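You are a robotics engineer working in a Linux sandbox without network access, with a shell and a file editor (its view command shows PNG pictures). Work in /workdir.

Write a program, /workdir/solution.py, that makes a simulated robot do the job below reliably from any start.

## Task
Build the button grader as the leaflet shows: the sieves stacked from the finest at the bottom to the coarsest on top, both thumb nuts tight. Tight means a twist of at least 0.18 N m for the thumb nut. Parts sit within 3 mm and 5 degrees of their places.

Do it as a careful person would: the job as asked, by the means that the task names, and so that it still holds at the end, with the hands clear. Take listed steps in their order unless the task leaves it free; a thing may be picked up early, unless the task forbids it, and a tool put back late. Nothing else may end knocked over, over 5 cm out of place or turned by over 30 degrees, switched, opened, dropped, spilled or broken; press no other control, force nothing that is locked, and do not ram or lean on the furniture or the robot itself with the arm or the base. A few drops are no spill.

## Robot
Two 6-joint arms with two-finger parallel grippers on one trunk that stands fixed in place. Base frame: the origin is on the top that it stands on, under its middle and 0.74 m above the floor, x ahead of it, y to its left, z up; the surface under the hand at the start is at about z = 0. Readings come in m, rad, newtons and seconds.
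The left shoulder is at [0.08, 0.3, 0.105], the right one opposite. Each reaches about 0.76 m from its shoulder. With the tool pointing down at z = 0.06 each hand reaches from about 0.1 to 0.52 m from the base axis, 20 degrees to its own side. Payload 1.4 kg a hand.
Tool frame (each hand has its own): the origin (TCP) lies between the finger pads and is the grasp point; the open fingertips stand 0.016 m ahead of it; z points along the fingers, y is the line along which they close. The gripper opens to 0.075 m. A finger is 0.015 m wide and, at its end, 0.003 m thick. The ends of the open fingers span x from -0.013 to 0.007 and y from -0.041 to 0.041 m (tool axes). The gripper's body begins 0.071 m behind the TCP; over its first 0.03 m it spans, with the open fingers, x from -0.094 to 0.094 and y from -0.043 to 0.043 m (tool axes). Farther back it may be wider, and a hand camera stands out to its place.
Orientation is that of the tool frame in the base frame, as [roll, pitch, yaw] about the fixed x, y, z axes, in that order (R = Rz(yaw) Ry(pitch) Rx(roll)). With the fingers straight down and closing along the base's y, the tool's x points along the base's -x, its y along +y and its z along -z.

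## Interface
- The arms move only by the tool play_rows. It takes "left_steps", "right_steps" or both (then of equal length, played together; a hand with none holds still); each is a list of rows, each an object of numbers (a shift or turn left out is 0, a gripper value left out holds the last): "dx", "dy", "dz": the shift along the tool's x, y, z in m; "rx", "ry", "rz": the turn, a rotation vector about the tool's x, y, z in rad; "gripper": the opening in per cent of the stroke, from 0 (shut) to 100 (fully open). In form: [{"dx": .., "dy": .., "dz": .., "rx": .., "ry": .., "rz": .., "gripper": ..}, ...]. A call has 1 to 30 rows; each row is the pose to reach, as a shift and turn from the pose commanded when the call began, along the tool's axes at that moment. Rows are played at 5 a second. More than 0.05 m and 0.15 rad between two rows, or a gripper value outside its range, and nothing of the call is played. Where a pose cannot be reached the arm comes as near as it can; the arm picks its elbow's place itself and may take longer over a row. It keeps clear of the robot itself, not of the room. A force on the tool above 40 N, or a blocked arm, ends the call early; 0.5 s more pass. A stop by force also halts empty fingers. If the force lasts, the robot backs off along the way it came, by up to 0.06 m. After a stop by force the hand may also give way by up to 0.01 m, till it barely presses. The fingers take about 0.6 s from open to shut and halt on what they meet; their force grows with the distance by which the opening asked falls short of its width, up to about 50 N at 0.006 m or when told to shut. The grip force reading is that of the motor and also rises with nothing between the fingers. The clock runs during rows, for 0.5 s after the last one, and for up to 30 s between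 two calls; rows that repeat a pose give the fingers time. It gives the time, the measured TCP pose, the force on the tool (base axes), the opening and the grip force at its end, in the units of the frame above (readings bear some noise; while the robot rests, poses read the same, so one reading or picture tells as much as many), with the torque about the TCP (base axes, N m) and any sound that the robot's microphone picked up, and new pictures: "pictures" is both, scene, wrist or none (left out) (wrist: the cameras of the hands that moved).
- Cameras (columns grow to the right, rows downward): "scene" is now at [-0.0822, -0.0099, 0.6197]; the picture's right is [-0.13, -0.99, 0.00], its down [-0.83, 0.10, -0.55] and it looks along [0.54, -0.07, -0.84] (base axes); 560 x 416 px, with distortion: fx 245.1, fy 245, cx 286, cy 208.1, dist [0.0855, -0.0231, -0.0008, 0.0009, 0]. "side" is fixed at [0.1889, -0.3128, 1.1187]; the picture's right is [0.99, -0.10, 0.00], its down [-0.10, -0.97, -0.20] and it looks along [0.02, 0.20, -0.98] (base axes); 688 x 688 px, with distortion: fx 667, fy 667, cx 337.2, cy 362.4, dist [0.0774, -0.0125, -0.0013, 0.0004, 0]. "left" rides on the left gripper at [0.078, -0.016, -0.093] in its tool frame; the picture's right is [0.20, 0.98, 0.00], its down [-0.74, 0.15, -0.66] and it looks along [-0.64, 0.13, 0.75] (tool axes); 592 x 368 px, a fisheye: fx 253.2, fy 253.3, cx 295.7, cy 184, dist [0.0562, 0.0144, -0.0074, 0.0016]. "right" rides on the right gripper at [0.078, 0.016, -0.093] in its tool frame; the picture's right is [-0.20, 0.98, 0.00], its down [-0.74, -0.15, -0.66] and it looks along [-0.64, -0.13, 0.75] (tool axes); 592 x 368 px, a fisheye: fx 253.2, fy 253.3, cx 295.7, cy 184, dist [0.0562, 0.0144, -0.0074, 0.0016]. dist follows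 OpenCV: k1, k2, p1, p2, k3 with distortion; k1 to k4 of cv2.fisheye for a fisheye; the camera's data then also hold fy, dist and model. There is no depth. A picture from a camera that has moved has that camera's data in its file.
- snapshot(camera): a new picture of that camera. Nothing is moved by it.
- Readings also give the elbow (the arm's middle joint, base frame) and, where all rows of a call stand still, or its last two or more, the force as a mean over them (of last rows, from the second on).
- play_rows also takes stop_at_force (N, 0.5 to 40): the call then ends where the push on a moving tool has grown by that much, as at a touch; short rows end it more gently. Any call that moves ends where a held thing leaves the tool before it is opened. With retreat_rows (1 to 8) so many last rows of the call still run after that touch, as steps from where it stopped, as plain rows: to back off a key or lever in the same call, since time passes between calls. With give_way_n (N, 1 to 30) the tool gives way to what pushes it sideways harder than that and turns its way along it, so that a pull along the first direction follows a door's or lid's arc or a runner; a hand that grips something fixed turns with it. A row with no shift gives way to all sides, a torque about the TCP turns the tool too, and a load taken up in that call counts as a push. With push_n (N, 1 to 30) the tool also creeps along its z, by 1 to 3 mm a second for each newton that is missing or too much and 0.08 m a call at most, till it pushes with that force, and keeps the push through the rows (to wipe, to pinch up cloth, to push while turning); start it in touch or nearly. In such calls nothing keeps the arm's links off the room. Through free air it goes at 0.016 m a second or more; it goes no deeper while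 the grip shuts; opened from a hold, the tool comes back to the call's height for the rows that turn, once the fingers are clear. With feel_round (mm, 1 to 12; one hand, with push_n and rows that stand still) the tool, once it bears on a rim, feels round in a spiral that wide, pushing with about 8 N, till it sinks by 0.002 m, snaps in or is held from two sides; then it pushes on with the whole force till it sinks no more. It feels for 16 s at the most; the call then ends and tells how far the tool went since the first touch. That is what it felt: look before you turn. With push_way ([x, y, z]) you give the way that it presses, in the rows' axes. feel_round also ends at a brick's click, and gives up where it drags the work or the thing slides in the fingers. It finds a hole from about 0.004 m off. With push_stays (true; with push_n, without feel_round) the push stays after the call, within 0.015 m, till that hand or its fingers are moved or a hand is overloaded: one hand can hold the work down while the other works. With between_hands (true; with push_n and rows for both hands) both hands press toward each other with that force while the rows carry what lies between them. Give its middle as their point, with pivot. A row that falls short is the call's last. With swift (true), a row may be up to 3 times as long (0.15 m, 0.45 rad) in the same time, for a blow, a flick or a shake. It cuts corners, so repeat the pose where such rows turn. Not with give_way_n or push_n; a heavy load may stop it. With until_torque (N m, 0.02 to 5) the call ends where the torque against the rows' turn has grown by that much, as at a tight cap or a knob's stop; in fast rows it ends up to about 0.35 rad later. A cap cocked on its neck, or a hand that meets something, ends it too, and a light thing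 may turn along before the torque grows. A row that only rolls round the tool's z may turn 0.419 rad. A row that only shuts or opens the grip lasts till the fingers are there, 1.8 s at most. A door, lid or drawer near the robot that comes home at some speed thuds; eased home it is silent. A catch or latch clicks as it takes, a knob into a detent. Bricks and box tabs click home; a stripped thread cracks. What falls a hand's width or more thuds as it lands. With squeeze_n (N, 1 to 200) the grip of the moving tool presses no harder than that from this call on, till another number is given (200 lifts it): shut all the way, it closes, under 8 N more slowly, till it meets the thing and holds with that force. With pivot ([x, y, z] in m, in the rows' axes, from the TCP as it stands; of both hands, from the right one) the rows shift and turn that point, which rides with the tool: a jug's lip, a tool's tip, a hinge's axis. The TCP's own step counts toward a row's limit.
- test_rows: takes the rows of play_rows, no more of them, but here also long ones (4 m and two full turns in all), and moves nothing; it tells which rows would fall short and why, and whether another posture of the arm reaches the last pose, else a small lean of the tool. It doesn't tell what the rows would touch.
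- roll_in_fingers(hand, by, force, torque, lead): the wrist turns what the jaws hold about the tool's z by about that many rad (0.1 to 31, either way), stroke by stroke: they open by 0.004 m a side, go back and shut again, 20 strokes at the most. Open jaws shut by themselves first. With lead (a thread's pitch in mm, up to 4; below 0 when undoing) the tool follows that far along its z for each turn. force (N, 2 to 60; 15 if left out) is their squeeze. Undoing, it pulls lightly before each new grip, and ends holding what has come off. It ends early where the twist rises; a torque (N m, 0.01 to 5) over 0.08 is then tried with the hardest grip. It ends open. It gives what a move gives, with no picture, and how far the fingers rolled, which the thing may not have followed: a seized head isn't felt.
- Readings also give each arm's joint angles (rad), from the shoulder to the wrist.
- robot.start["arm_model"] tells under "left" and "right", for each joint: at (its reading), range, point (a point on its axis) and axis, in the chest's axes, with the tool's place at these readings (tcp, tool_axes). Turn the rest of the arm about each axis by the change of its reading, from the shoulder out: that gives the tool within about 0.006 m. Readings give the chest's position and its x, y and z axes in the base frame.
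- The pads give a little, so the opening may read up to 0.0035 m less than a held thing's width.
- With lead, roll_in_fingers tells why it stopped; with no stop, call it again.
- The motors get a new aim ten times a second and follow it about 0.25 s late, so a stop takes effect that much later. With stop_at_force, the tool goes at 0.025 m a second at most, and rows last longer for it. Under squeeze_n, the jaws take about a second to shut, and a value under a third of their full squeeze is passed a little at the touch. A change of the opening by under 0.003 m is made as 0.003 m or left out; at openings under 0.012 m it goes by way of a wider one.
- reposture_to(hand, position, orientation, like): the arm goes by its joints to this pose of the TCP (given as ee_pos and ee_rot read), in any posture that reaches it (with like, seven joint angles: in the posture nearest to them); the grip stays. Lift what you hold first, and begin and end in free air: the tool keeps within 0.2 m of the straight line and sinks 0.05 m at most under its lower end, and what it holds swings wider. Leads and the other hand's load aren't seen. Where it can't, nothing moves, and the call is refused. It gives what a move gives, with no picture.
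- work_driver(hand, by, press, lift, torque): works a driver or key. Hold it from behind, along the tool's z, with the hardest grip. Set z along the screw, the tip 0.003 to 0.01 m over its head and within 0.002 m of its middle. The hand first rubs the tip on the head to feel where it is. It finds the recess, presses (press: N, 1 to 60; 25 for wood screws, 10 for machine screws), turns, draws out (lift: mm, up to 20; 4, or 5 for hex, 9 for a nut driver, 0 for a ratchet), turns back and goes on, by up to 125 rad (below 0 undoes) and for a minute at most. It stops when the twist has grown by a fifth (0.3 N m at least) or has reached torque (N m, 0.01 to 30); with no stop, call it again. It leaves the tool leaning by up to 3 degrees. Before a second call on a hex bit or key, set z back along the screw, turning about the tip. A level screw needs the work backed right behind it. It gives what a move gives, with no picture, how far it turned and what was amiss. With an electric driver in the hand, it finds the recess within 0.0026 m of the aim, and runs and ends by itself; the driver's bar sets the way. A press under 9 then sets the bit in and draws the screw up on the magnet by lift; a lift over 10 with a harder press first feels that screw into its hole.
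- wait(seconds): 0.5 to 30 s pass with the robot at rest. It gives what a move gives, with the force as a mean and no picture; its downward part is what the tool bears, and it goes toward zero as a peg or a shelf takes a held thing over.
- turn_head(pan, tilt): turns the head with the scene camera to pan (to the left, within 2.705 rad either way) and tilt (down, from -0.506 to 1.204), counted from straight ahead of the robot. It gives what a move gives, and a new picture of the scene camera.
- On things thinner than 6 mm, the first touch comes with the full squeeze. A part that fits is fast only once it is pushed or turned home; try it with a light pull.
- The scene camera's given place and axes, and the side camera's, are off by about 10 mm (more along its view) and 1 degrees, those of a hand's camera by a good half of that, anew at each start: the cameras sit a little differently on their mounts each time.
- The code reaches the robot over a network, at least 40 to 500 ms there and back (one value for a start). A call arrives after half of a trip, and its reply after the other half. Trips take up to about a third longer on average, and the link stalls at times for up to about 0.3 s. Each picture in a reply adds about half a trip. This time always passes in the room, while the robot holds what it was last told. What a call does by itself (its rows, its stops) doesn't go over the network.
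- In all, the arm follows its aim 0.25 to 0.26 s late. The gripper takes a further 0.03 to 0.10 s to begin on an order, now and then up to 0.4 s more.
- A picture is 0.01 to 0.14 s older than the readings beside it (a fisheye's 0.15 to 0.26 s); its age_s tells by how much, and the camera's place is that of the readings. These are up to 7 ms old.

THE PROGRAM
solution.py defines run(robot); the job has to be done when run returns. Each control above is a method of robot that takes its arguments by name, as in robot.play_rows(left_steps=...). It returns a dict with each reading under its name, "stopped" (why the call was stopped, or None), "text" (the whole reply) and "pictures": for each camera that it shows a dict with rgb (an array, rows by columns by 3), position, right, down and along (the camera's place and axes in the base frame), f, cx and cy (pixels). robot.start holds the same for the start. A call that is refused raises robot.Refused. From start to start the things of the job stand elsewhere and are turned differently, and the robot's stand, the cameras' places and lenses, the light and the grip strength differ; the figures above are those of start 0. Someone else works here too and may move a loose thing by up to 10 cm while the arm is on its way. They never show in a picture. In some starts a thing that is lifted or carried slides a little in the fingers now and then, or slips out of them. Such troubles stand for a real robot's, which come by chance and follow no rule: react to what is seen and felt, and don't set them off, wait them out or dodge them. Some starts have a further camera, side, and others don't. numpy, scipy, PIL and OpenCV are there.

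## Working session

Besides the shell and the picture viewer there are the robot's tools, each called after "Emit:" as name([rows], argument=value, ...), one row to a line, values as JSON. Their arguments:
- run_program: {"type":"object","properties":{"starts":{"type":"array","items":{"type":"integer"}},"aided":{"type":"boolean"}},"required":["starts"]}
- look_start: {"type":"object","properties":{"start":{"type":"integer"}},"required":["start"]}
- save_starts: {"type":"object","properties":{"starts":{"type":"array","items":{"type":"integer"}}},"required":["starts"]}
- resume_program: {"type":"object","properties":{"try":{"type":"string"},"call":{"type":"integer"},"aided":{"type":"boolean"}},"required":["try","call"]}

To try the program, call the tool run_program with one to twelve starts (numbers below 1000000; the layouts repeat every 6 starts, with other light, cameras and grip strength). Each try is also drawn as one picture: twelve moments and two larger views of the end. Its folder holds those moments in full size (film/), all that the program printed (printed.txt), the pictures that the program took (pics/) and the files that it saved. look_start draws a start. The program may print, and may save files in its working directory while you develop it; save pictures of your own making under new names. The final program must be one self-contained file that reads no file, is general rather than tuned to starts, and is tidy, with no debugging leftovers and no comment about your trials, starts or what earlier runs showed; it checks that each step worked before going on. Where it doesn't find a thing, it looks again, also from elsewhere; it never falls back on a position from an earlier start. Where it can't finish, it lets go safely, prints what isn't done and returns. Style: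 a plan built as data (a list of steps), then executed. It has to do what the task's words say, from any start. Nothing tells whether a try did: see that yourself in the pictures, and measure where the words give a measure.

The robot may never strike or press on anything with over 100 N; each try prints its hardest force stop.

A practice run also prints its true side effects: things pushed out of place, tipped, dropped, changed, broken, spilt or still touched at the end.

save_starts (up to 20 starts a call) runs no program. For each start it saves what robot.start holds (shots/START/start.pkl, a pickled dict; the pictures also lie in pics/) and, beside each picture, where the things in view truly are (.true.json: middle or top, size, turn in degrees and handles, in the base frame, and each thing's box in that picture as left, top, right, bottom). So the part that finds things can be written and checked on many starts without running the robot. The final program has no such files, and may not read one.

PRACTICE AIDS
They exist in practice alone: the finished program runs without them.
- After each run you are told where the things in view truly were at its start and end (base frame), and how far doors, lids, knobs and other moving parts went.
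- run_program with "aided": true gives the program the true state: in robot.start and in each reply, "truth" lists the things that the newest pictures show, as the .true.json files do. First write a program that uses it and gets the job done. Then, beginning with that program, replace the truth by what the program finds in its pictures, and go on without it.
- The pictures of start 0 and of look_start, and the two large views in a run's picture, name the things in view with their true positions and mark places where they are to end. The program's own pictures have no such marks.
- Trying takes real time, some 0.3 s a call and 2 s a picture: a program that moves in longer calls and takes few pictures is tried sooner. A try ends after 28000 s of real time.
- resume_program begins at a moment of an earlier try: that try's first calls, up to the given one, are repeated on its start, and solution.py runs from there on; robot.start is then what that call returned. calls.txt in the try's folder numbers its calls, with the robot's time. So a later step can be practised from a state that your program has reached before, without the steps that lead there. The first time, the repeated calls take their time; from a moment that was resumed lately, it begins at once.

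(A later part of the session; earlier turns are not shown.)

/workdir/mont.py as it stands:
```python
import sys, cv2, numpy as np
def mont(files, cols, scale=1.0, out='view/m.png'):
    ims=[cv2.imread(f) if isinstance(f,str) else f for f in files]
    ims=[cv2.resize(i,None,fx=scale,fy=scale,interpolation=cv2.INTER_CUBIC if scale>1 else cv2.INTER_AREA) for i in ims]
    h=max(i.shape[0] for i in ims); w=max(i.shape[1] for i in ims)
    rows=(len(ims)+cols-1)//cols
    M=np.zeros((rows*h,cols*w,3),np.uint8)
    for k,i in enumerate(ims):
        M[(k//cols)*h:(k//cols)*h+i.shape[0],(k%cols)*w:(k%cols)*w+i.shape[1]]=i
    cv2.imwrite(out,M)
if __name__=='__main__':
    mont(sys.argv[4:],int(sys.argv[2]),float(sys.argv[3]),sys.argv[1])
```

View /workdir/view/scenes.png

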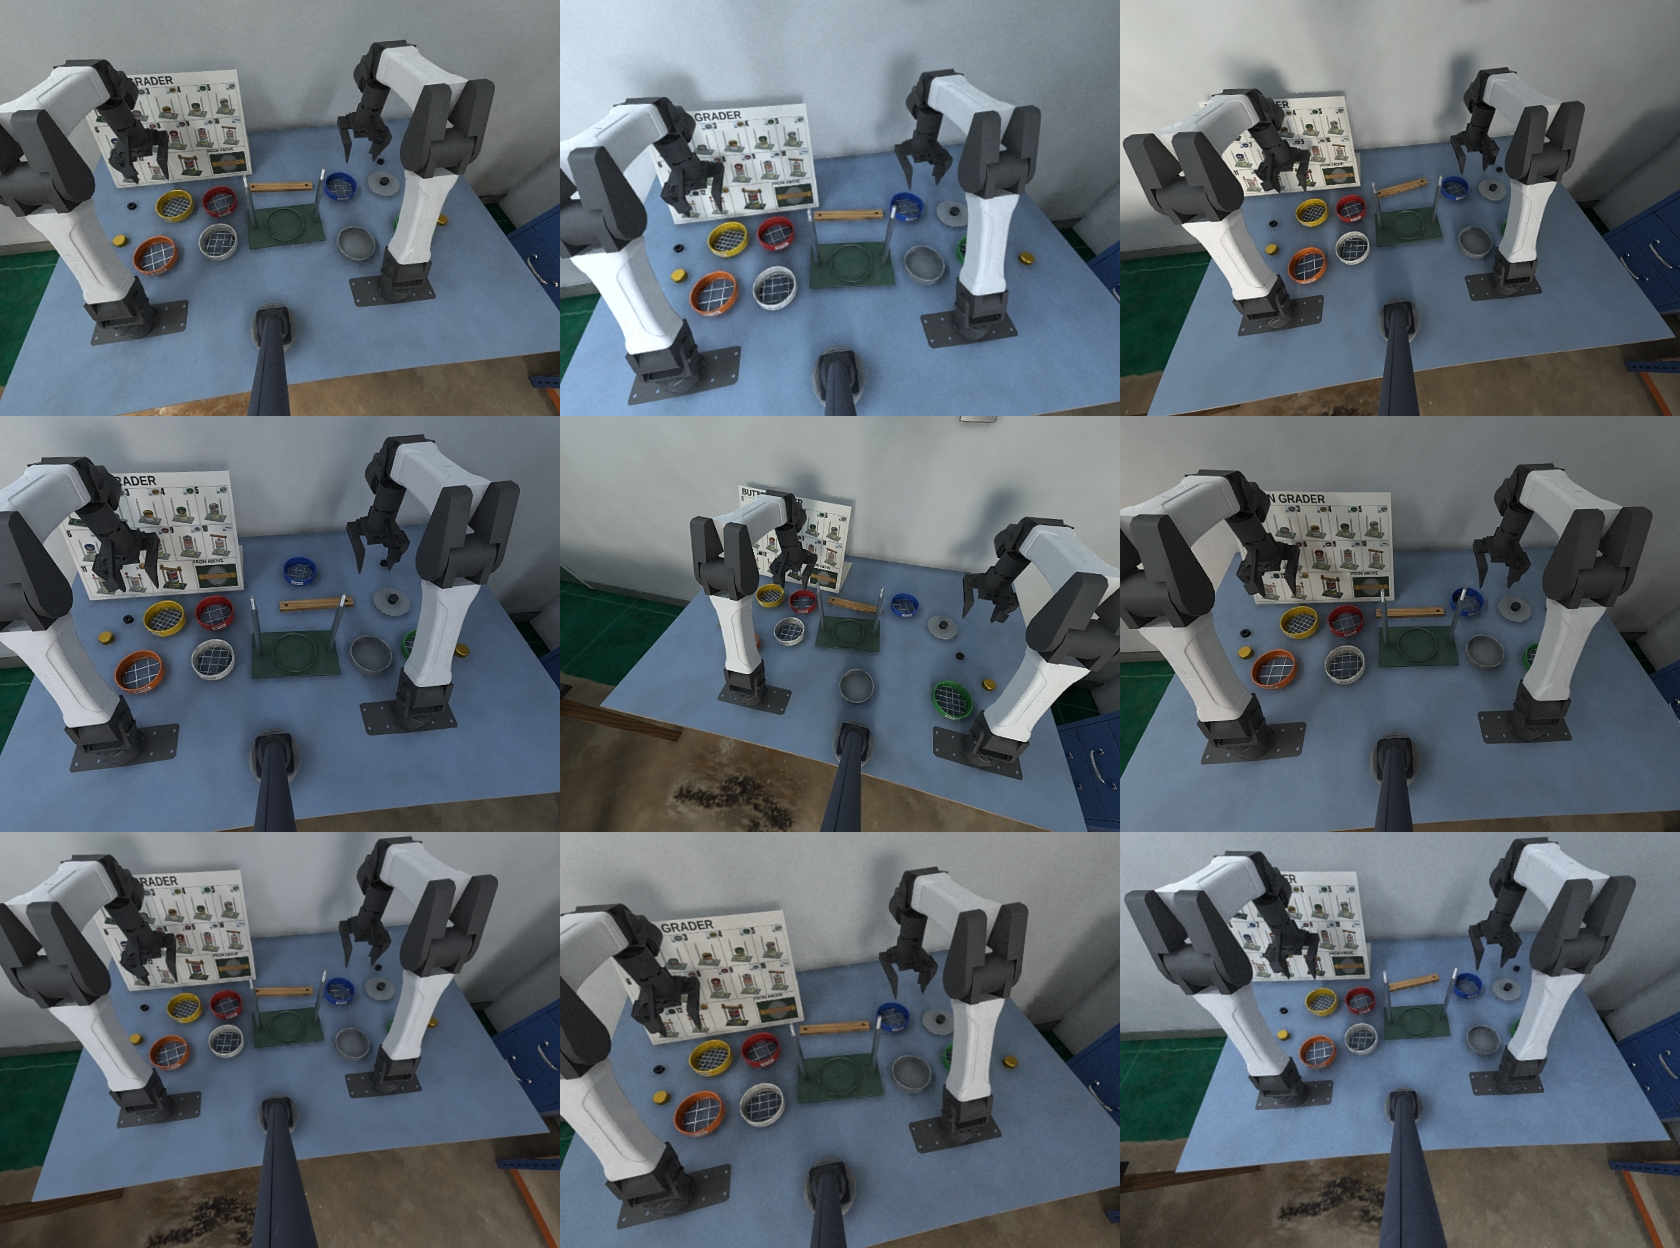

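View /workdir/view/sides.png

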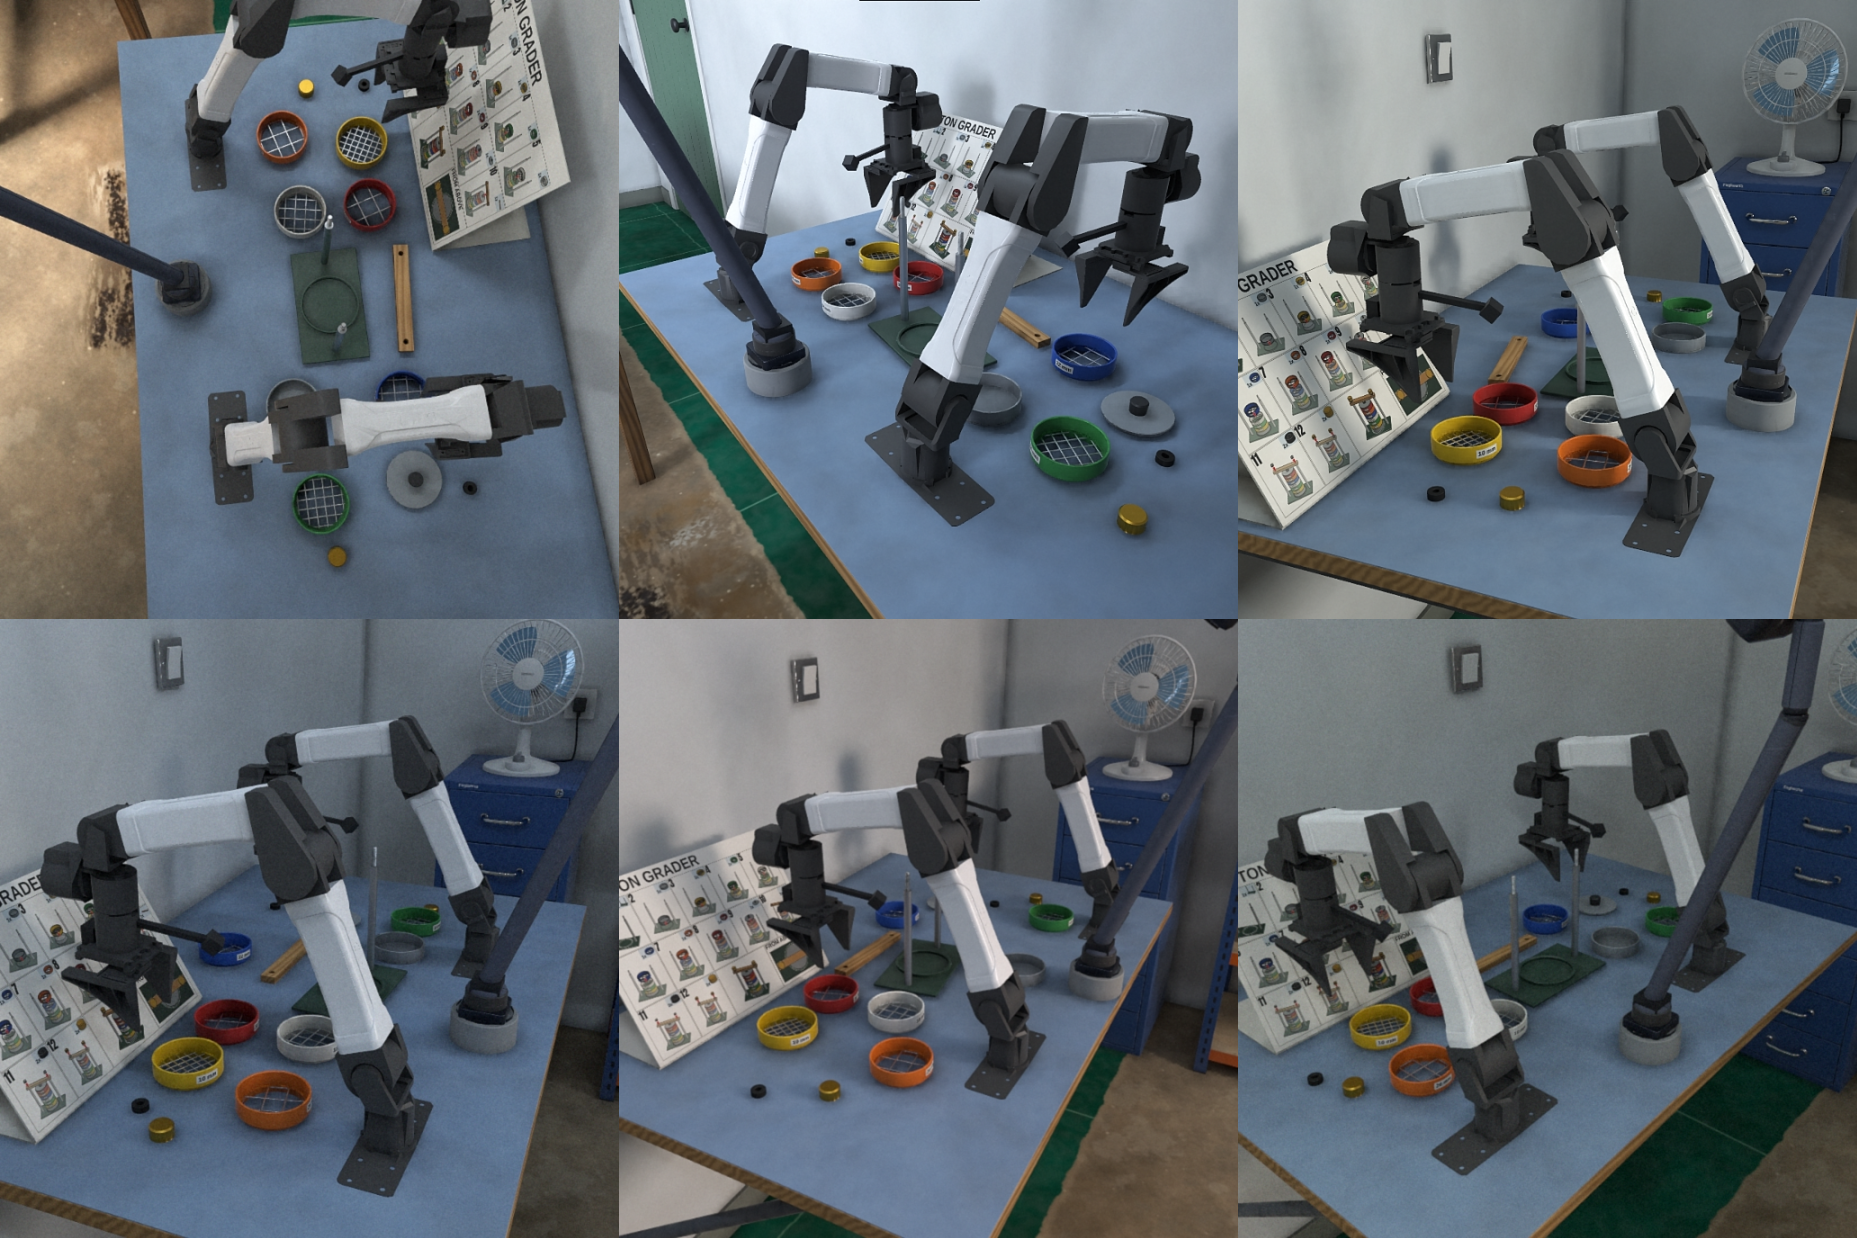

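```bash
cd /workdir; mkdir -p dev; cat > dev/kin0.py <<'E'
import numpy as np
from scipy.spatial.transform import Rotation as Rot
from scipy.optimize import least_squares

def pose(p, R):
    T = np.eye(4); T[:3, :3] = R; T[:3, 3] = p
    return T
def rotv(v): return Rot.from_rotvec(np.asarray(v, float)).as_matrix()
def logr(R): return Rot.from_matrix(R).as_rotvec()
DOWN = np.diag([-1.0, 1.0, -1.0])
def tool_rot(yaw, tilt=0.0, side=0.0):
    return rotv([0, 0, yaw]) @ rotv([0, -tilt, 0]) @ rotv([side, 0, 0]) @ DOWN

class Kin:
    def __init__(self, m, chest):
        self.idx = [0, 1, 3, 4, 5, 6]
        self.at = np.array(m['at'])[self.idx]
        self.rng = np.array(m['range'])[self.idx]
        self.pt = np.array(m['point'])[self.idx] + chest
        ax = np.array(m['axis'])[self.idx]
        self.ax = ax / np.linalg.norm(ax, axis=1)[:, None]
        u, _, v = np.linalg.svd(np.array(m['tool_axes']).T)
        self.T0 = pose(np.array(m['tcp']) + chest, u @ v)
    def fk(self, q):
        T = np.eye(4)
        for a, p, d in zip(self.ax, self.pt, q - self.at):
            R = rotv(a * d)
            T = T @ pose(p - R @ p, R)
        return T @ self.T0
    def ik(self, T, q0=None, margin=0.0):
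        lo, hi = self.rng[:, 0] + margin, self.rng[:, 1] - margin
        q0 = np.clip(self.at if q0 is None else q0, lo + 1e-6, hi - 1e-6)
        def f(q):
            F = self.fk(q)
            return np.r_[F[:3, 3] - T[:3, 3], 0.2 * logr(F[:3, :3] @ T[:3, :3].T)]
        r = least_squares(f, q0, bounds=(lo, hi))
        return r.x, np.linalg.norm(r.fun)
E
python3 - <<'E'
import sys; sys.path.insert(0,'dev')
from kin0 import *
import pickle
d=pickle.load(open('shots/0/start.pkl','rb'))
K=Kin(d['arm_model']['left'],np.array([0,0,0.105]))
for r in [0.2,0.25,0.3,0.35,0.4,0.45,0.5]:
    out=[]
    for z in [0.02,0.1,0.15,0.18,0.21,0.24,0.27,0.3]:
        best=None
        for t in range(0,60,2):
            q,e=K.ik(pose([0.06+r,0.3,z],tool_rot(0,np.radians(t))),margin=0.02)
            if e<5e-4: best=t;break
        out.append(best)
    print(r,out)
E
```

```text
0.2 [0, 0, 0, 2, 12, 20, 28, 34]
0.25 [0, 0, 0, 2, 10, 18, 24, 30]
0.3 [0, 0, 0, 4, 10, 18, 24, 30]
0.35 [0, 0, 2, 8, 14, 20, 26, 32]
0.4 [0, 0, 8, 12, 18, 24, 28, 34]
0.45 [0, 8, 14, 18, 24, 28, 34, 40]
0.5 [8, 16, 22, 28, 32, 36, 42, 48]
```

```bash
cd /workdir; cat > dev/mv0.py <<'E'
def read_pose(r, h):
    return pose(r[h + '_ee_pos'], Rot.from_euler('xyz', r[h + '_ee_rot']).as_matrix())
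class Bot:
    def __init__(self, robot):
        self.robot = robot; self.r = robot.start
    def T(self, h): return read_pose(self.r, h)
    def rows(self, h, T, step=0.03, ang=0.12, grip=None):
        C = self.T(h)
        d = C[:3, :3].T @ (T[:3, 3] - C[:3, 3]); w = logr(C[:3, :3].T @ T[:3, :3])
        n = int(max(1, np.ceil(np.linalg.norm(d) / step), np.ceil(np.linalg.norm(w) / ang)))
        out = []
        for k in list(range(1, n + 1)) + [n]:
            row = dict(zip(['dx', 'dy', 'dz', 'rx', 'ry', 'rz'], map(float, np.r_[d, w] * k / n)))
            if grip is not None: row['gripper'] = grip
            out.append(row)
        return out
    def go(self, h, T, it=2, pictures=None, **kw):
        for i in range(it):
            a = {h + '_steps': self.rows(h, T, **kw)}
            if pictures and i == it - 1: a['pictures'] = pictures
            self.r = self.robot.play_rows(**a)
            C = self.T(h)
            print(h, 'err mm', np.round(1000 * (C[:3, 3] - T[:3, 3]), 1), 'deg', np.round(np.degrees(logr(C[:3, :3] @ T[:3, :3].T)), 2), self.r['stopped'], self.r[h + '_wrist_force'], self.r['time'])
        return self.r
E
cat dev/kin0.py dev/mv0.py > solution.py; cat >> solution.py <<'E'
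def run(robot):
    b = Bot(robot)
    R = np.radians
    b.go('left', pose([0.33, 0.3, 0.18], tool_rot(0, R(20))))
    print(b.r['text'])
    print({k: v for k, v in b.r.items() if k != 'text'})
    b.go('left', pose([0.40, 0.26, 0.30], tool_rot(R(0), R(90))), pictures='both')
    b.go('left', pose([0.46, 0.34, 0.27], tool_rot(R(0), R(90))), pictures='wrist')
    b.go('left', pose([0.46, 0.16, 0.27], tool_rot(R(0), R(90))), pictures='wrist')
    b.go('left', pose([0.46, 0.16, 0.20], tool_rot(R(0), R(85))), pictures='wrist')
    b.go('left', pose([0.46, 0.34, 0.20], tool_rot(R(0), R(85))), pictures='wrist')
    b.go('left', pose([0.33, 0.3, 0.22], tool_rot(0, R(30))), pictures='wrist')
    b.go('right', pose([0.33, -0.3, 0.28], tool_rot(R(30), R(45))), pictures='wrist')
    b.go('right', pose([0.28, -0.15, 0.30], tool_rot(R(40), R(60))), pictures='both')
    r = robot.snapshot(camera='side')
    print(r['text'])
E
```

```text
(no output)
```

Emit:
run_program(starts=[0], aided=true)

```text
start 0: the program ran to its end; ended at 35 s after 19 calls; force stops 0; side effects: none; picture: runs/003_start0/film.png
truly, at the start (base frame, m): grader base middle [0.27, -0.057, 0.118], turned -90.0 degrees; catch pan middle [0.182, -0.241, 0.013], turned -84.0 degrees; sieve middle [0.368, 0.26, 0.015], turned -117.0 degrees; sieve middle [0.212, -0.414, 0.015], turned -89.0 degrees; sieve middle [0.233, 0.13, 0.015], turned -99.0 degrees; sieve middle [0.381, -0.248, 0.015], turned -93.0 degrees; sieve middle [0.214, 0.289, 0.015], turned -74.0 degrees; sieve middle [0.368, 0.13, 0.015], turned -72.0 degrees; grader lid middle [0.383, -0.391, 0.014], turned -82.0 degrees; clamp bar middle [0.41, -0.058, 0.007], turned -95.0 degrees; rubber washer middle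 [0.391, 0.391, 0.005], turned -82.0 degrees; rubber washer middle [0.48, -0.417, 0.005], turned -75.0 degrees; thumb nut middle [0.273, 0.393, 0.009], turned -114.0 degrees; thumb nut middle [0.231, -0.505, 0.009], turned -110.0 degrees; leaflet middle [0.569, 0.242, 0.133], turned -88.0 degrees
truly, at the end (base frame, m): grader base middle [0.27, -0.057, 0.118], turned -90.0 degrees; catch pan middle [0.182, -0.241, 0.013], turned -84.0 degrees; sieve middle [0.368, 0.26, 0.015], turned -117.0 degrees; sieve middle [0.212, -0.414, 0.015], turned -89.0 degrees; sieve middle [0.233, 0.13, 0.015], turned -99.0 degrees; sieve middle [0.381, -0.248, 0.015], turned -93.0 degrees; sieve middle [0.214, 0.289, 0.015], turned -74.0 degrees; sieve middle [0.368, 0.13, 0.015], turned -72.0 degrees; grader lid middle [0.383, -0.391, 0.014], turned -82.0 degrees; clamp bar middle [0.41, -0.058, 0.007], turned -95.0 degrees; rubber washer middle [0.391, 0.391, 0.005], turned -82.0 degrees; rubber washer middle [0.48, -0.417, 0.005], turned -75.0 degrees; thumb nut middle [0.273, 0.393, 0.009], turned -114.0 degrees; thumb nut middle [0.231, -0.505, 0.009], turned -110.0 degrees; leaflet middle [0.569, 0.242, 0.133], turned -88.0 degrees
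5], 'size': [0.1, 0.1, 0.03], 'yaw': -74.0, 'tilt': 0, 'foot_top_z': [0.0, 0.03]}, {'name': 'sieve', 'centre': [0.368, 0.13, 0.015], 'size': [0.1, 0.1, 0.03], 'yaw': -72.0, 'tilt': 0, 'foot_top_z': [0.0, 0.03]}, {'name': 'grader lid', 'centre': [0.383, -0.391, 0.014], 'size': [0.1, 0.1, 0.028], 'yaw': -82.0, 'tilt': 0, 'foot_top_z': [0.0, 0.028]}, {'name': 'clamp bar', 'centre': [0.41, -0.058, 0.007], 'size': [0.208, 0.028, 0.014], 'yaw': -95.0, 'tilt': 0, 'foot_top_z': [0.0, 0.014]}, {'name': 'rubber washer', 'centre': [0.391, 0.391, 0.005], 'size': [0.023, 0.023, 0.01], 'yaw': -82.0, 'tilt': 0, 'foot_top_z': [0.0, 0.01]}, {'name': 'rubber washer', 'centre': [0.48, -0.417, 0.005], 'size': [0.023, 0.023, 0.01], 'yaw': -75.0, 'tilt': 0, 'foot_top_z': [0.0, 0.01]}, {'name': 'thumb nut', 'centre': [0.273, 0.393, 0.009], 'size': [0.032, 0.032, 0.018], 'yaw': -114.0, 'tilt': 0, 'foot_top_z': [0.0, 0.018]}, {'name': 'thumb nut', 'centre': [0.231, -0.505, 0.009], 'size': [0.032, 0.032, 0.018], 'yaw': -110.0, 'tilt': 0, 'foot_top_z': [0.0, 0.018]}, {'name': 'leaflet', 'centre': [0.569, 0.242, 0.133], 'size': [0.42, 0.193, 0.265], 'yaw': -88.0, 'tilt': 0, 'foot_top_z': [0.0, 0.265]}], 'pictures': {}}
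left err mm [ 0.7 -4.  -3.9] deg [ 0.91  0.33 -1.03] None [4.8, 1.9, 4.3] 6.2
left err mm [ 0.4 -2.1 -0.8] deg [ 0.86 -0.28 -0.4 ] None [3.0, 0.7, 3.1] 7.5
left err mm [-5.6  7.5  0.4] deg [ 0.06 -0.08  2.41] None [-2.2, -0.8, -0.4] 9.7
left err mm [-2.7  1.3 -3.4] deg [-0.03  0.39  0.29] None [-5.5, -1.7, -1.8] 10.9
left err mm [-5.9 -3.  -2.1] deg [ 0.06  0.08 -2.18] None [-4.3, 4.0, -2.9] 13.7
left err mm [ 0.5 -0.9  1.3] deg [-0.03 -0.39 -0.29] None [-5.6, 3.6, -1.9] 15.1
left err mm [ 4.8 -2.  14.6] deg [ 0.48 -1.32  0.09] None [-1.0, -0.1, 3.2] 16.9
left err mm [ 2.  -0.3  2.1] deg [-0.46 -0.22  0.25] None [0.1, -0.5, 4.2] 18.2
left err mm [ 0.9  5.3 -1.6] deg [-0.91 -0.6   2.16] None [3.4, -1.1, -0.8] 20.8
left err mm [ 0.  -1.  -5.3] deg [-0.12  0.26 -0.4 ] None [3.8, -0.5, -2.4] 22.0
left err mm [-0.2 -1.3  0.5] deg [ 0.16 -1.   -1.82] None [-4.3, 3.0, -6.0] 24.8
left err mm [-0.9 -1.  -0.4] deg [-0.18  0.49 -0.37] None [-3.6, 0.9, -6.3] 26.1
right err mm [-0.1 -2.2  0.2] deg [-0.18  1.04 -1.26] None [3.2, 0.5, 3.7] 28.9
right err mm [0.4 0.3 0.9] deg [0.18 0.39 0.35] None [3.8, -0.2, 7.0] 30.1
right err mm [-6.7  1.6  1.2] deg [-0.65 -0.96  2.3 ] None [2.9, -1.1, 5.6] 32.5
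right err mm [-3.4  0.1  1.8] deg [ 0.25 -0.67  0.34] None [-0.6, 2.0, 4.0] 33.9
taken
```

```bash
cd /workdir; ls runs/003_start0 runs/003_start0/pics; head -c 1500 runs/003_start0/printed.txt; cat runs/003_start0/calls.txt | cut -c1-200 | head -5; python3 mont.py view/m.png 2 1.6 $(ls runs/003_start0/pics/*left.png | sed -n 2,7p)
```

```text
runs/003_start0:
calls.txt
film
film.png
pics
printed.txt
solution.py

runs/003_start0/pics:
000_left.json
000_left.png
000_right.json
000_right.png
000_scene.json
000_scene.png
000_side.json
000_side.png
005_left.json
005_left.png
005_scene.json
005_scene.png
007_left.json
007_left.png
010_left.json
010_left.png
012_left.json
012_left.png
015_left.json
015_left.png
017_left.json
017_left.png
020_right.json
020_right.png
023_right.json
023_right.png
023_scene.json
023_scene.png
024_side.json
024_side.png
left err mm [-3.5 -1.3  1.4] deg [-1.01  1.2   0.31] None [4.1, -2.1, 4.9] 1.7
left err mm [ 1.2 -0.4 -0.5] deg [-0.57  0.18 -0.17] None [3.9, -0.4, 3.8] 3.0
time: 3.0
left_ee_pos: [0.3312, 0.2996, 0.1795]
left_ee_rot: [-3.131, 0.346, -3.141]
left_wrist_force: [3.9, -0.4, 3.8]
left_torque: [-0.12, 0.15, 0.05]
left_opening: 0.075
left_grip_force: 0.1
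left_joint angles: [-0.005, -0.134, 0.0, 1.73, 1.201, 1.559, -0.005]
left_elbow: [0.0449, 0.3001, 0.367]
right_ee_pos: [0.3989, -0.2928, 0.1221]
right_ee_rot: [3.124, -0.012, 3.131]
right_wrist_force: [-0.2, -0.2, 0.0]
right_torque: [0.02, 0.01, 0.03]
right_opening: 0.075
right_grip_force: 0.0
right_joint angles: [0.01, 0.447, 0.0, 1.29, 1.417, 1.552, 0.019]
right_elbow: [0.194, -0.2991, 0.3431]
left joints allow a turn about the tool's z of: [2.094, -2.094]
chest position: [0.0001, 0.0, 0.105]
chest axes: [[1.0, 0.0, 0.0], [0.0, 1.0, 0.0], [0.0, 0.0, 1.0]]
head pan, tilt: [-0.126, 0.991]
{'stopped': None, 'time': 3.0, 'left_ee_pos': [0.3312, 0.2996, 0.1795], 'left_ee_rot': [-3.131, 0.346, -3.141], 'left_wrist_force': [3.9, -0.4, 3.8], 'left_torque': [-0.12, 0.15, 0.05], 'left_opening': 0.075, 'left_grip_force': 0.1, 'left_joint angles': [-0.005, -0.134, 0.0, 1.73, 1.201, 1.559, -0.005], 'left_elbow': [0.0449, 0.3001, 0.367], 'right_ee_pos': [0.3989, -0.2928, 0.1221], 'right_ee_rot': [3.124, -0.012, 3.131], 'right_wrist_force': [-0.2, -0.2, 0.0], 'right_torque': [0.02, 0.01, 0.03], 'right_opening': 0.075, 'right_grip_force': 0.0, 1 1.7 s play_rows
2 3.0 s play_rows
3 6.2 s play_rows
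4 7.5 s play_rows
5 9.7 s play_rows
```

View /workdir/view/m.png

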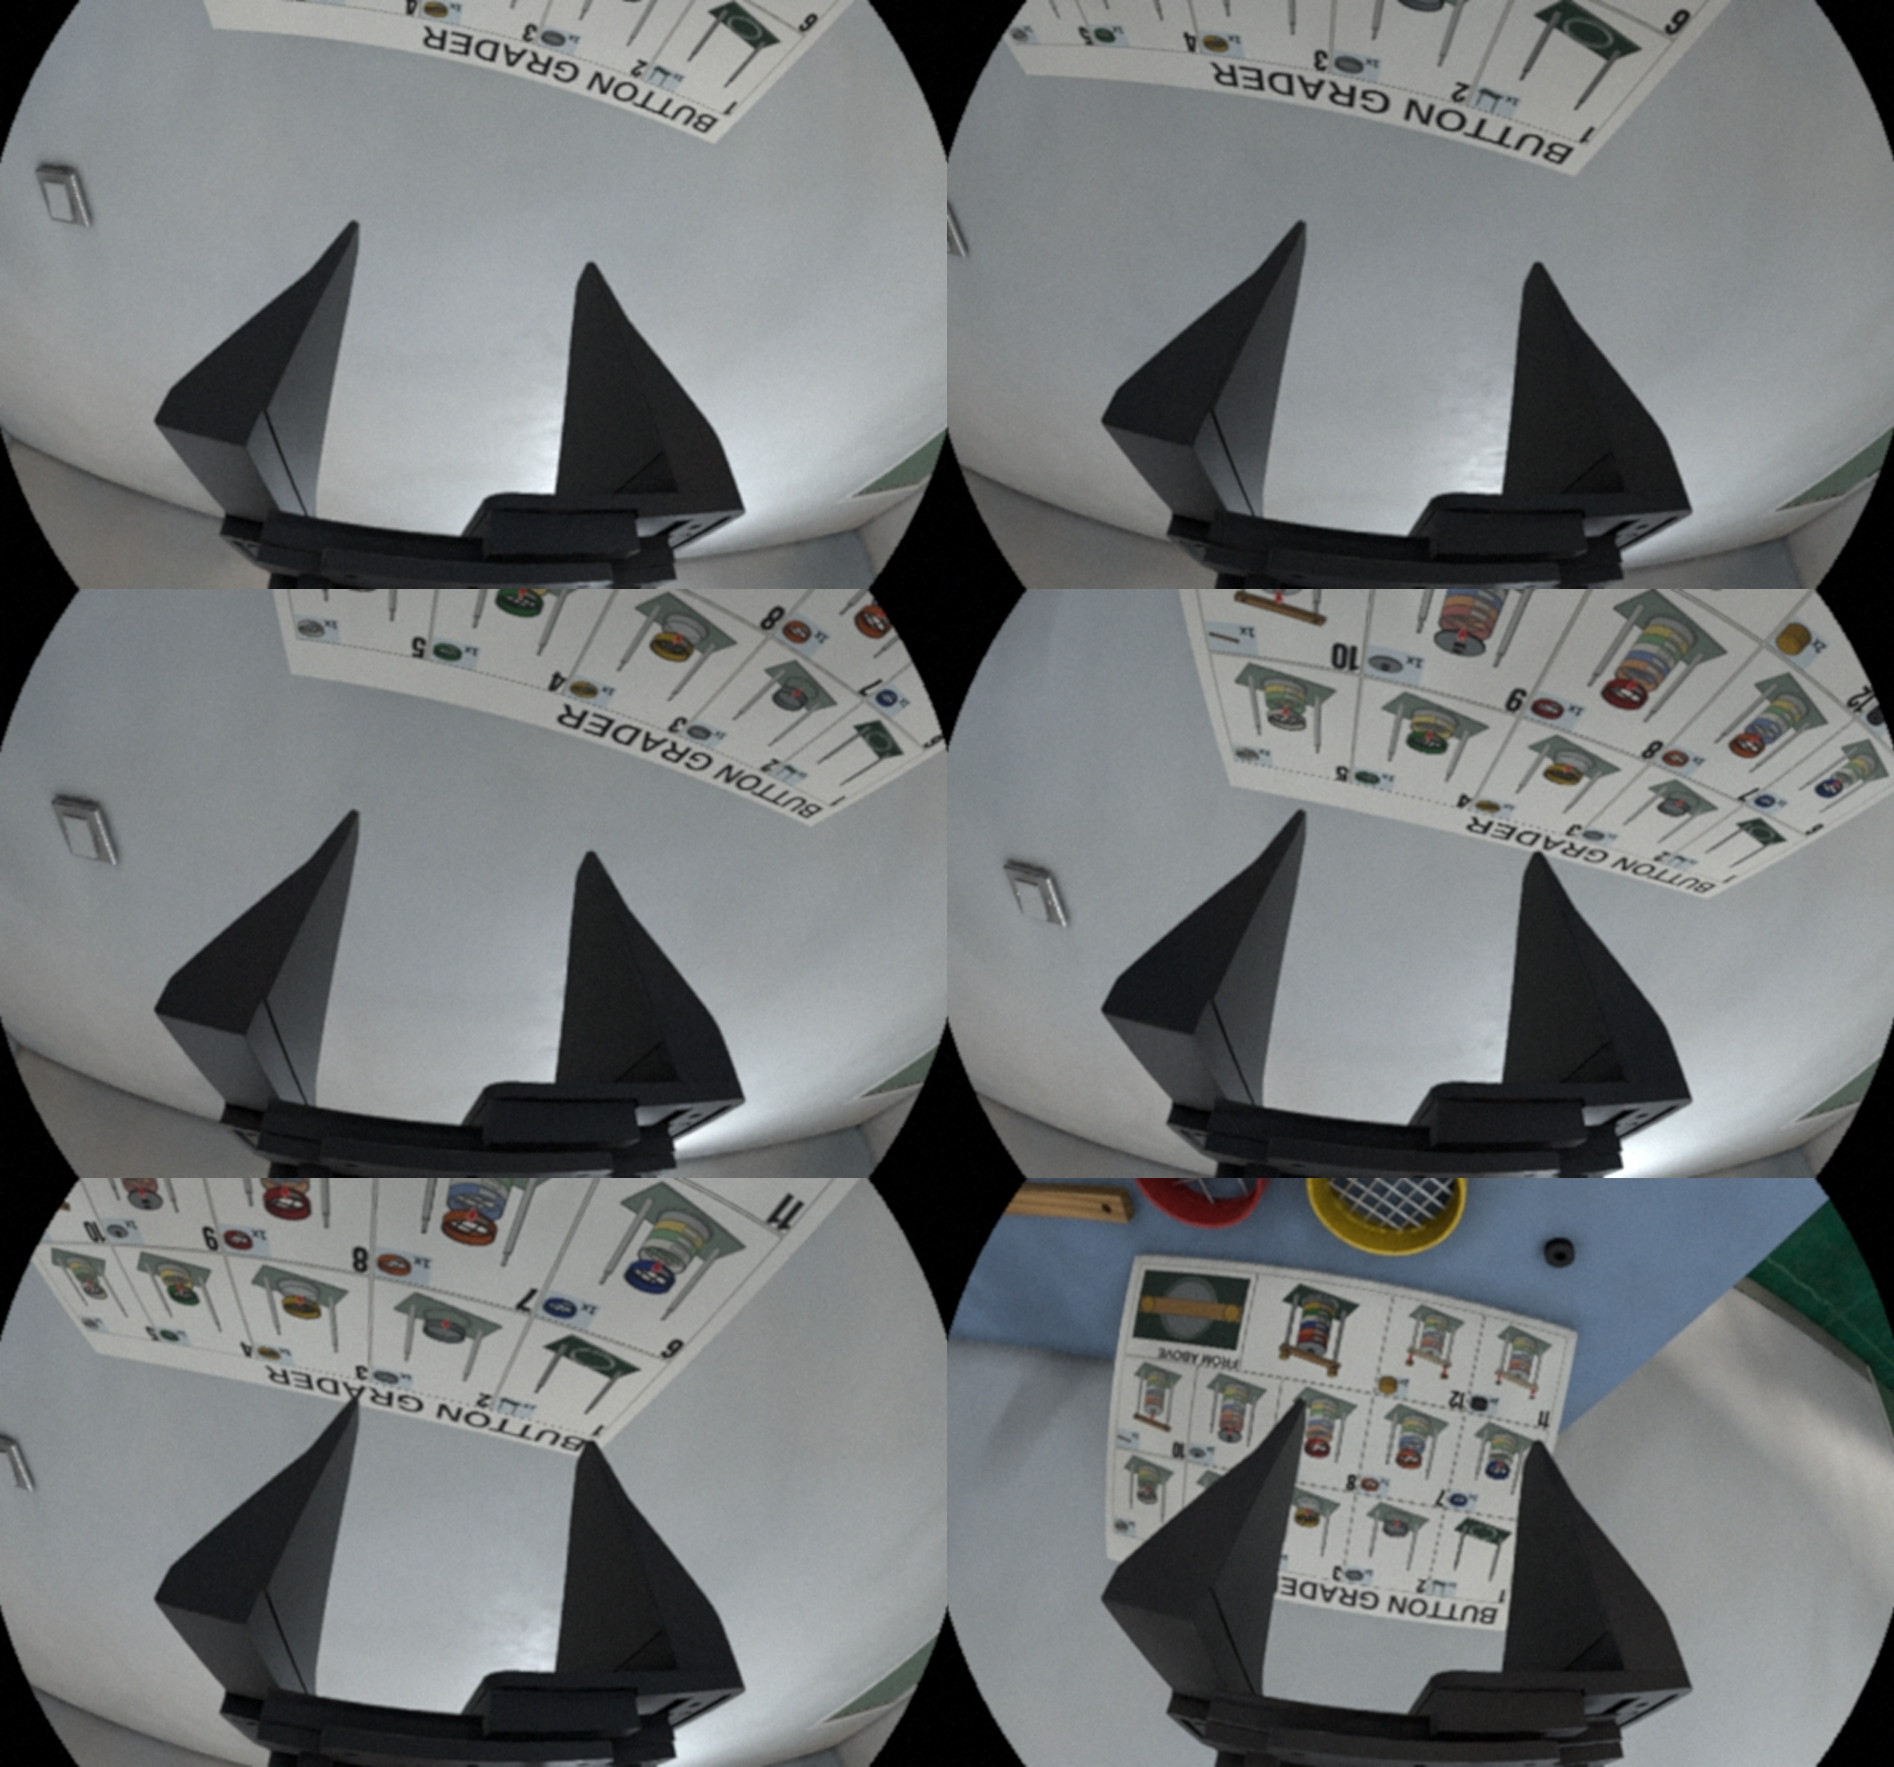

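```bash
cd /workdir; python3 - <<'E'
import cv2
from mont import mont
a=cv2.imread('runs/003_start0/pics/020_right.png')[::-1,::-1]
b=cv2.imread('runs/003_start0/pics/023_right.png')[::-1,::-1]
c=cv2.imread('runs/003_start0/pics/023_scene.png')
d=cv2.imread('runs/003_start0/pics/017_left.png')[40:300,90:420][::-1,::-1]
d=cv2.resize(d,None,fx=1.6,fy=1.6,interpolation=cv2.INTER_CUBIC)
mont([a,b,c,d],2,1.6)
E
```

```text
(no output)
```

View /workdir/view/m.png

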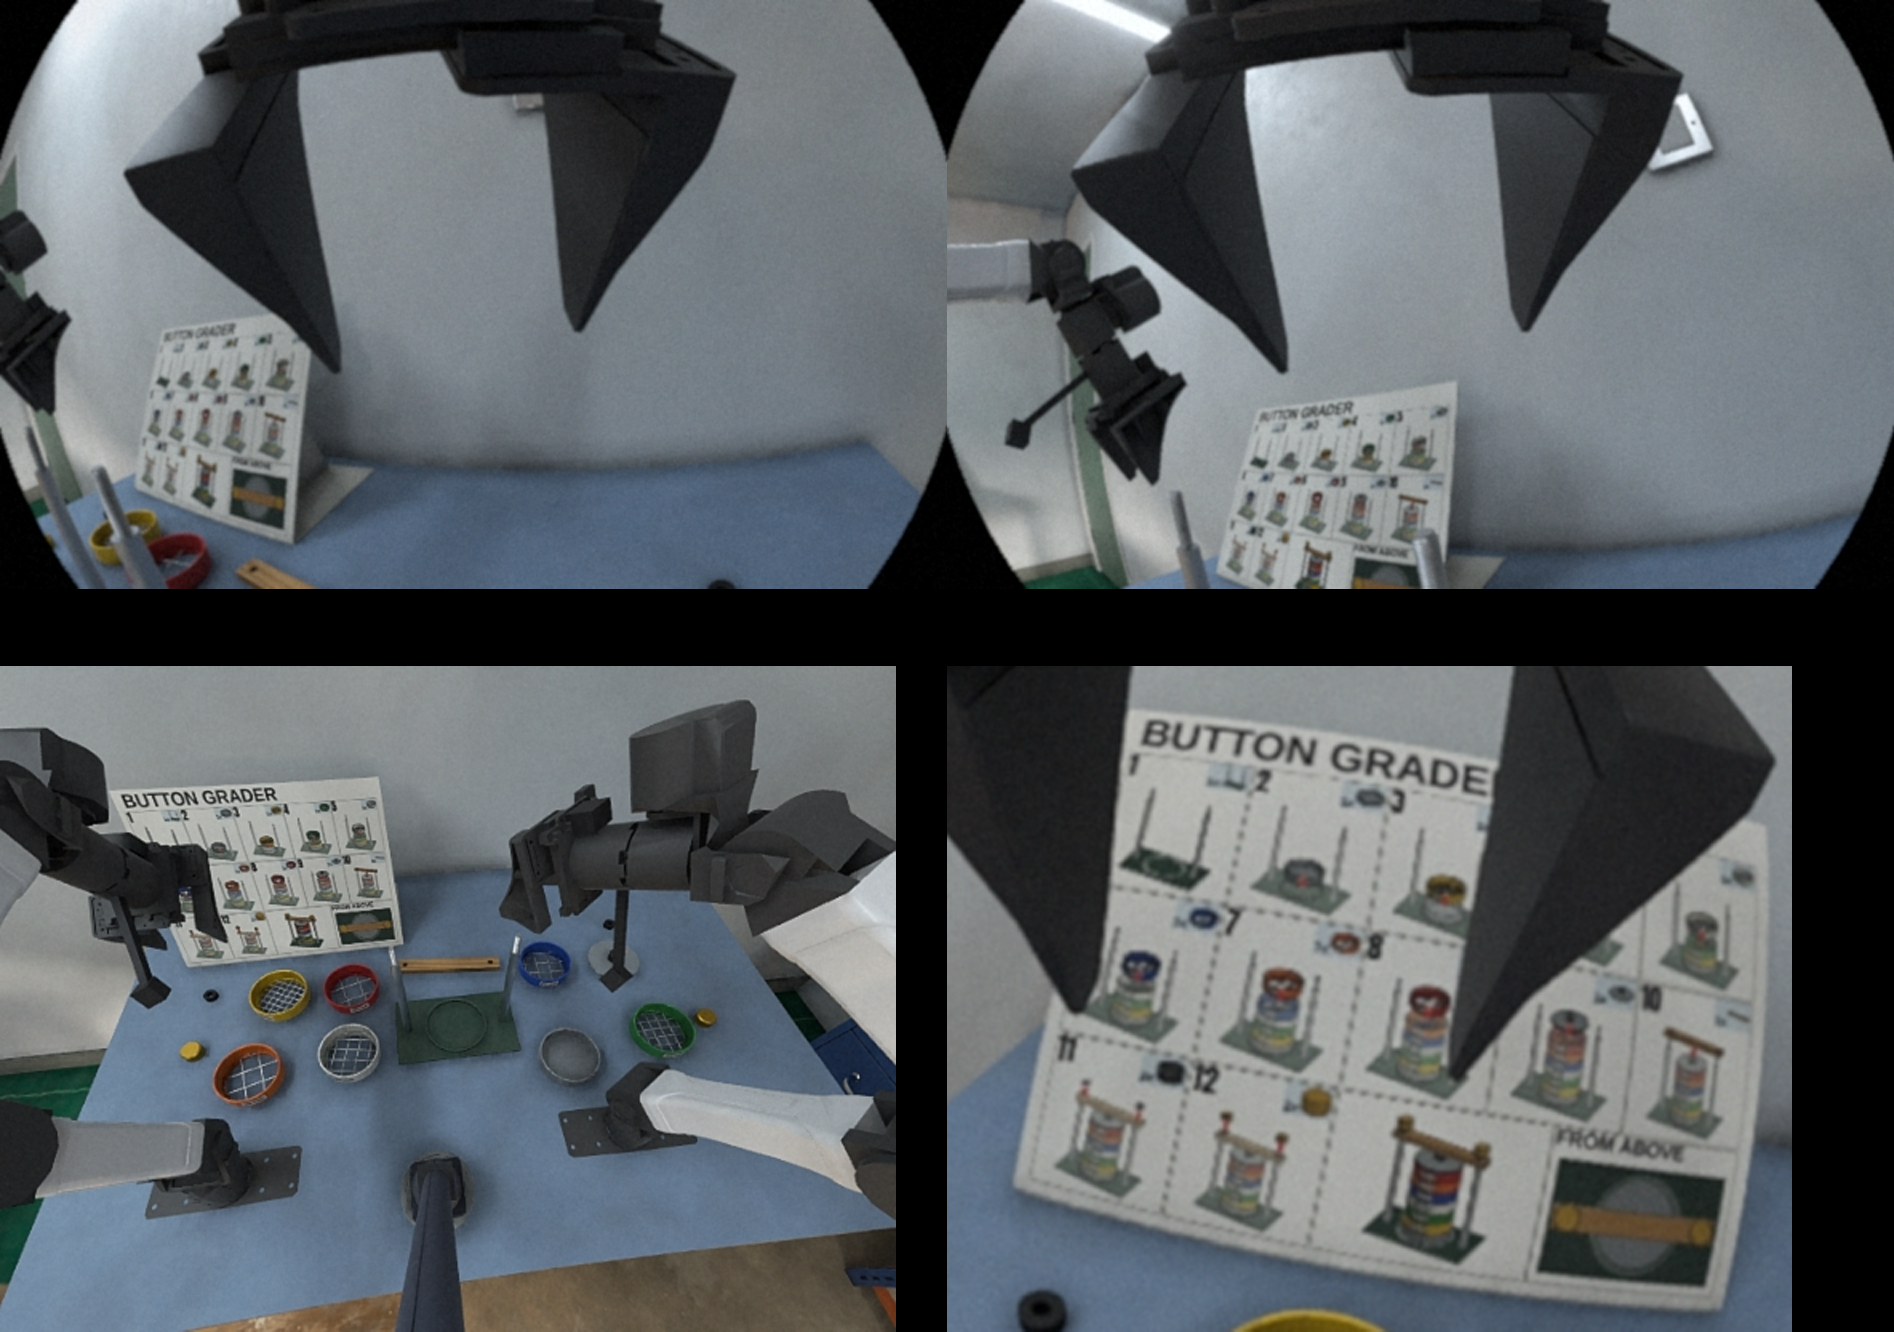

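```bash
cd /workdir; python3 - <<'E'
import cv2
from mont import mont
mont([f'shots/{s}/pics/000_{h}.png' for s in (1,2,3,4,5,6) for h in ('right',)],3,1.0)
import pickle
for s in range(20):
    d=pickle.load(open(f'shots/{s}/start.pkl','rb'))
    p=d['pictures']
    print(s,p['left']['f'],p['left']['cx'],p['left']['cy'],p['left']['dist'],p['right']['f'],p['scene']['rgb'].shape,p['scene']['f'],p['scene']['dist'],p['scene']['model'])
E
```

```text
0 253.2 295.7 184.0 [ 0.0562  0.0144 -0.0074  0.0016] 253.2 (416, 560, 3) 245.1 [ 0.0855 -0.0231 -0.0008  0.0009  0.    ] radial
1 253.2 295.7 184.0 [ 0.0562  0.0144 -0.0074  0.0016] 253.2 (416, 560, 3) 265.9 [ 0.0855 -0.0231 -0.0008  0.0009  0.    ] radial
2 253.2 295.7 184.0 [ 0.0562  0.0144 -0.0074  0.0016] 253.2 (416, 560, 3) 211.2 [ 0.0855 -0.0231 -0.0008  0.0009  0.    ] radial
3 253.2 295.7 184.0 [ 0.0562  0.0144 -0.0074  0.0016] 253.2 (416, 560, 3) 280.1 [ 0.0855 -0.0231 -0.0008  0.0009  0.    ] radial
4 253.2 295.7 184.0 [ 0.0562  0.0144 -0.0074  0.0016] 253.2 (416, 560, 3) 219.0 [ 0.0855 -0.0231 -0.0008  0.0009  0.    ] radial
5 253.2 295.7 184.0 [ 0.0562  0.0144 -0.0074  0.0016] 253.2 (416, 560, 3) 250.9 [ 0.0855 -0.0231 -0.0008  0.0009  0.    ] radial
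6 253.2 295.7 184.0 [ 0.0562  0.0144 -0.0074  0.0016] 253.2 (416, 560, 3) 226.4 [ 0.0855 -0.0231 -0.0008  0.0009  0.    ] radial
7 253.2 295.7 184.0 [ 0.0562  0.0144 -0.0074  0.0016] 253.2 (416, 560, 3) 261.8 [ 0.0855 -0.0231 -0.0008  0.0009  0.    ] radial
8 253.2 295.7 184.0 [ 0.0562  0.0144 -0.0074  0.0016] 253.2 (416, 560, 3) 206.2 [ 0.0855 -0.0231 -0.0008  0.0009  0.    ] radial
9 253.2 295.7 184.0 [ 0.0562  0.0144 -0.0074  0.0016] 253.2 (416, 560, 3) 251.0 [ 0.0855 -0.0231 -0.0008  0.0009  0.    ] radial
10 253.2 295.7 184.0 [ 0.0562  0.0144 -0.0074  0.0016] 253.2 (416, 560, 3) 204.0 [ 0.0855 -0.0231 -0.0008  0.0009  0.    ] radial
11 253.2 295.7 184.0 [ 0.0562  0.0144 -0.0074  0.0016] 253.2 (416, 560, 3) 278.8 [ 0.0855 -0.0231 -0.0008  0.0009  0.    ] radial
12 253.2 295.7 184.0 [ 0.0562  0.0144 -0.0074  0.0016] 253.2 (416, 560, 3) 274.2 [ 0.0855 -0.0231 -0.0008  0.0009  0.    ] radial
13 253.2 295.7 184.0 [ 0.0562  0.0144 -0.0074  0.0016] 253.2 (416, 560, 3) 212.8 [ 0.0855 -0.0231 -0.0008  0.0009  0.    ] radial
14 253.2 295.7 184.0 [ 0.0562  0.0144 -0.0074  0.0016] 253.2 (416, 560, 3) 219.6 [ 0.0855 -0.0231 -0.0008  0.0009  0.    ] radial
15 253.2 295.7 184.0 [ 0.0562  0.0144 -0.0074  0.0016] 253.2 (416, 560, 3) 204.4 [ 0.0855 -0.0231 -0.0008  0.0009  0.    ] radial
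16 253.2 295.7 184.0 [ 0.0562  0.0144 -0.0074  0.0016] 253.2 (416, 560, 3) 247.1 [ 0.0855 -0.0231 -0.0008  0.0009  0.    ] radial
17 253.2 295.7 184.0 [ 0.0562  0.0144 -0.0074  0.0016] 253.2 (416, 560, 3) 226.1 [ 0.0855 -0.0231 -0.0008  0.0009  0.    ] radial
18 253.2 295.7 184.0 [ 0.0562  0.0144 -0.0074  0.0016] 253.2 (416, 560, 3) 222.8 [ 0.0855 -0.0231 -0.0008  0.0009  0.    ] radial
19 253.2 295.7 184.0 [ 0.0562  0.0144 -0.0074  0.0016] 253.2 (416, 560, 3) 225.3 [ 0.0855 -0.0231 -0.0008  0.0009  0.    ] radial
```

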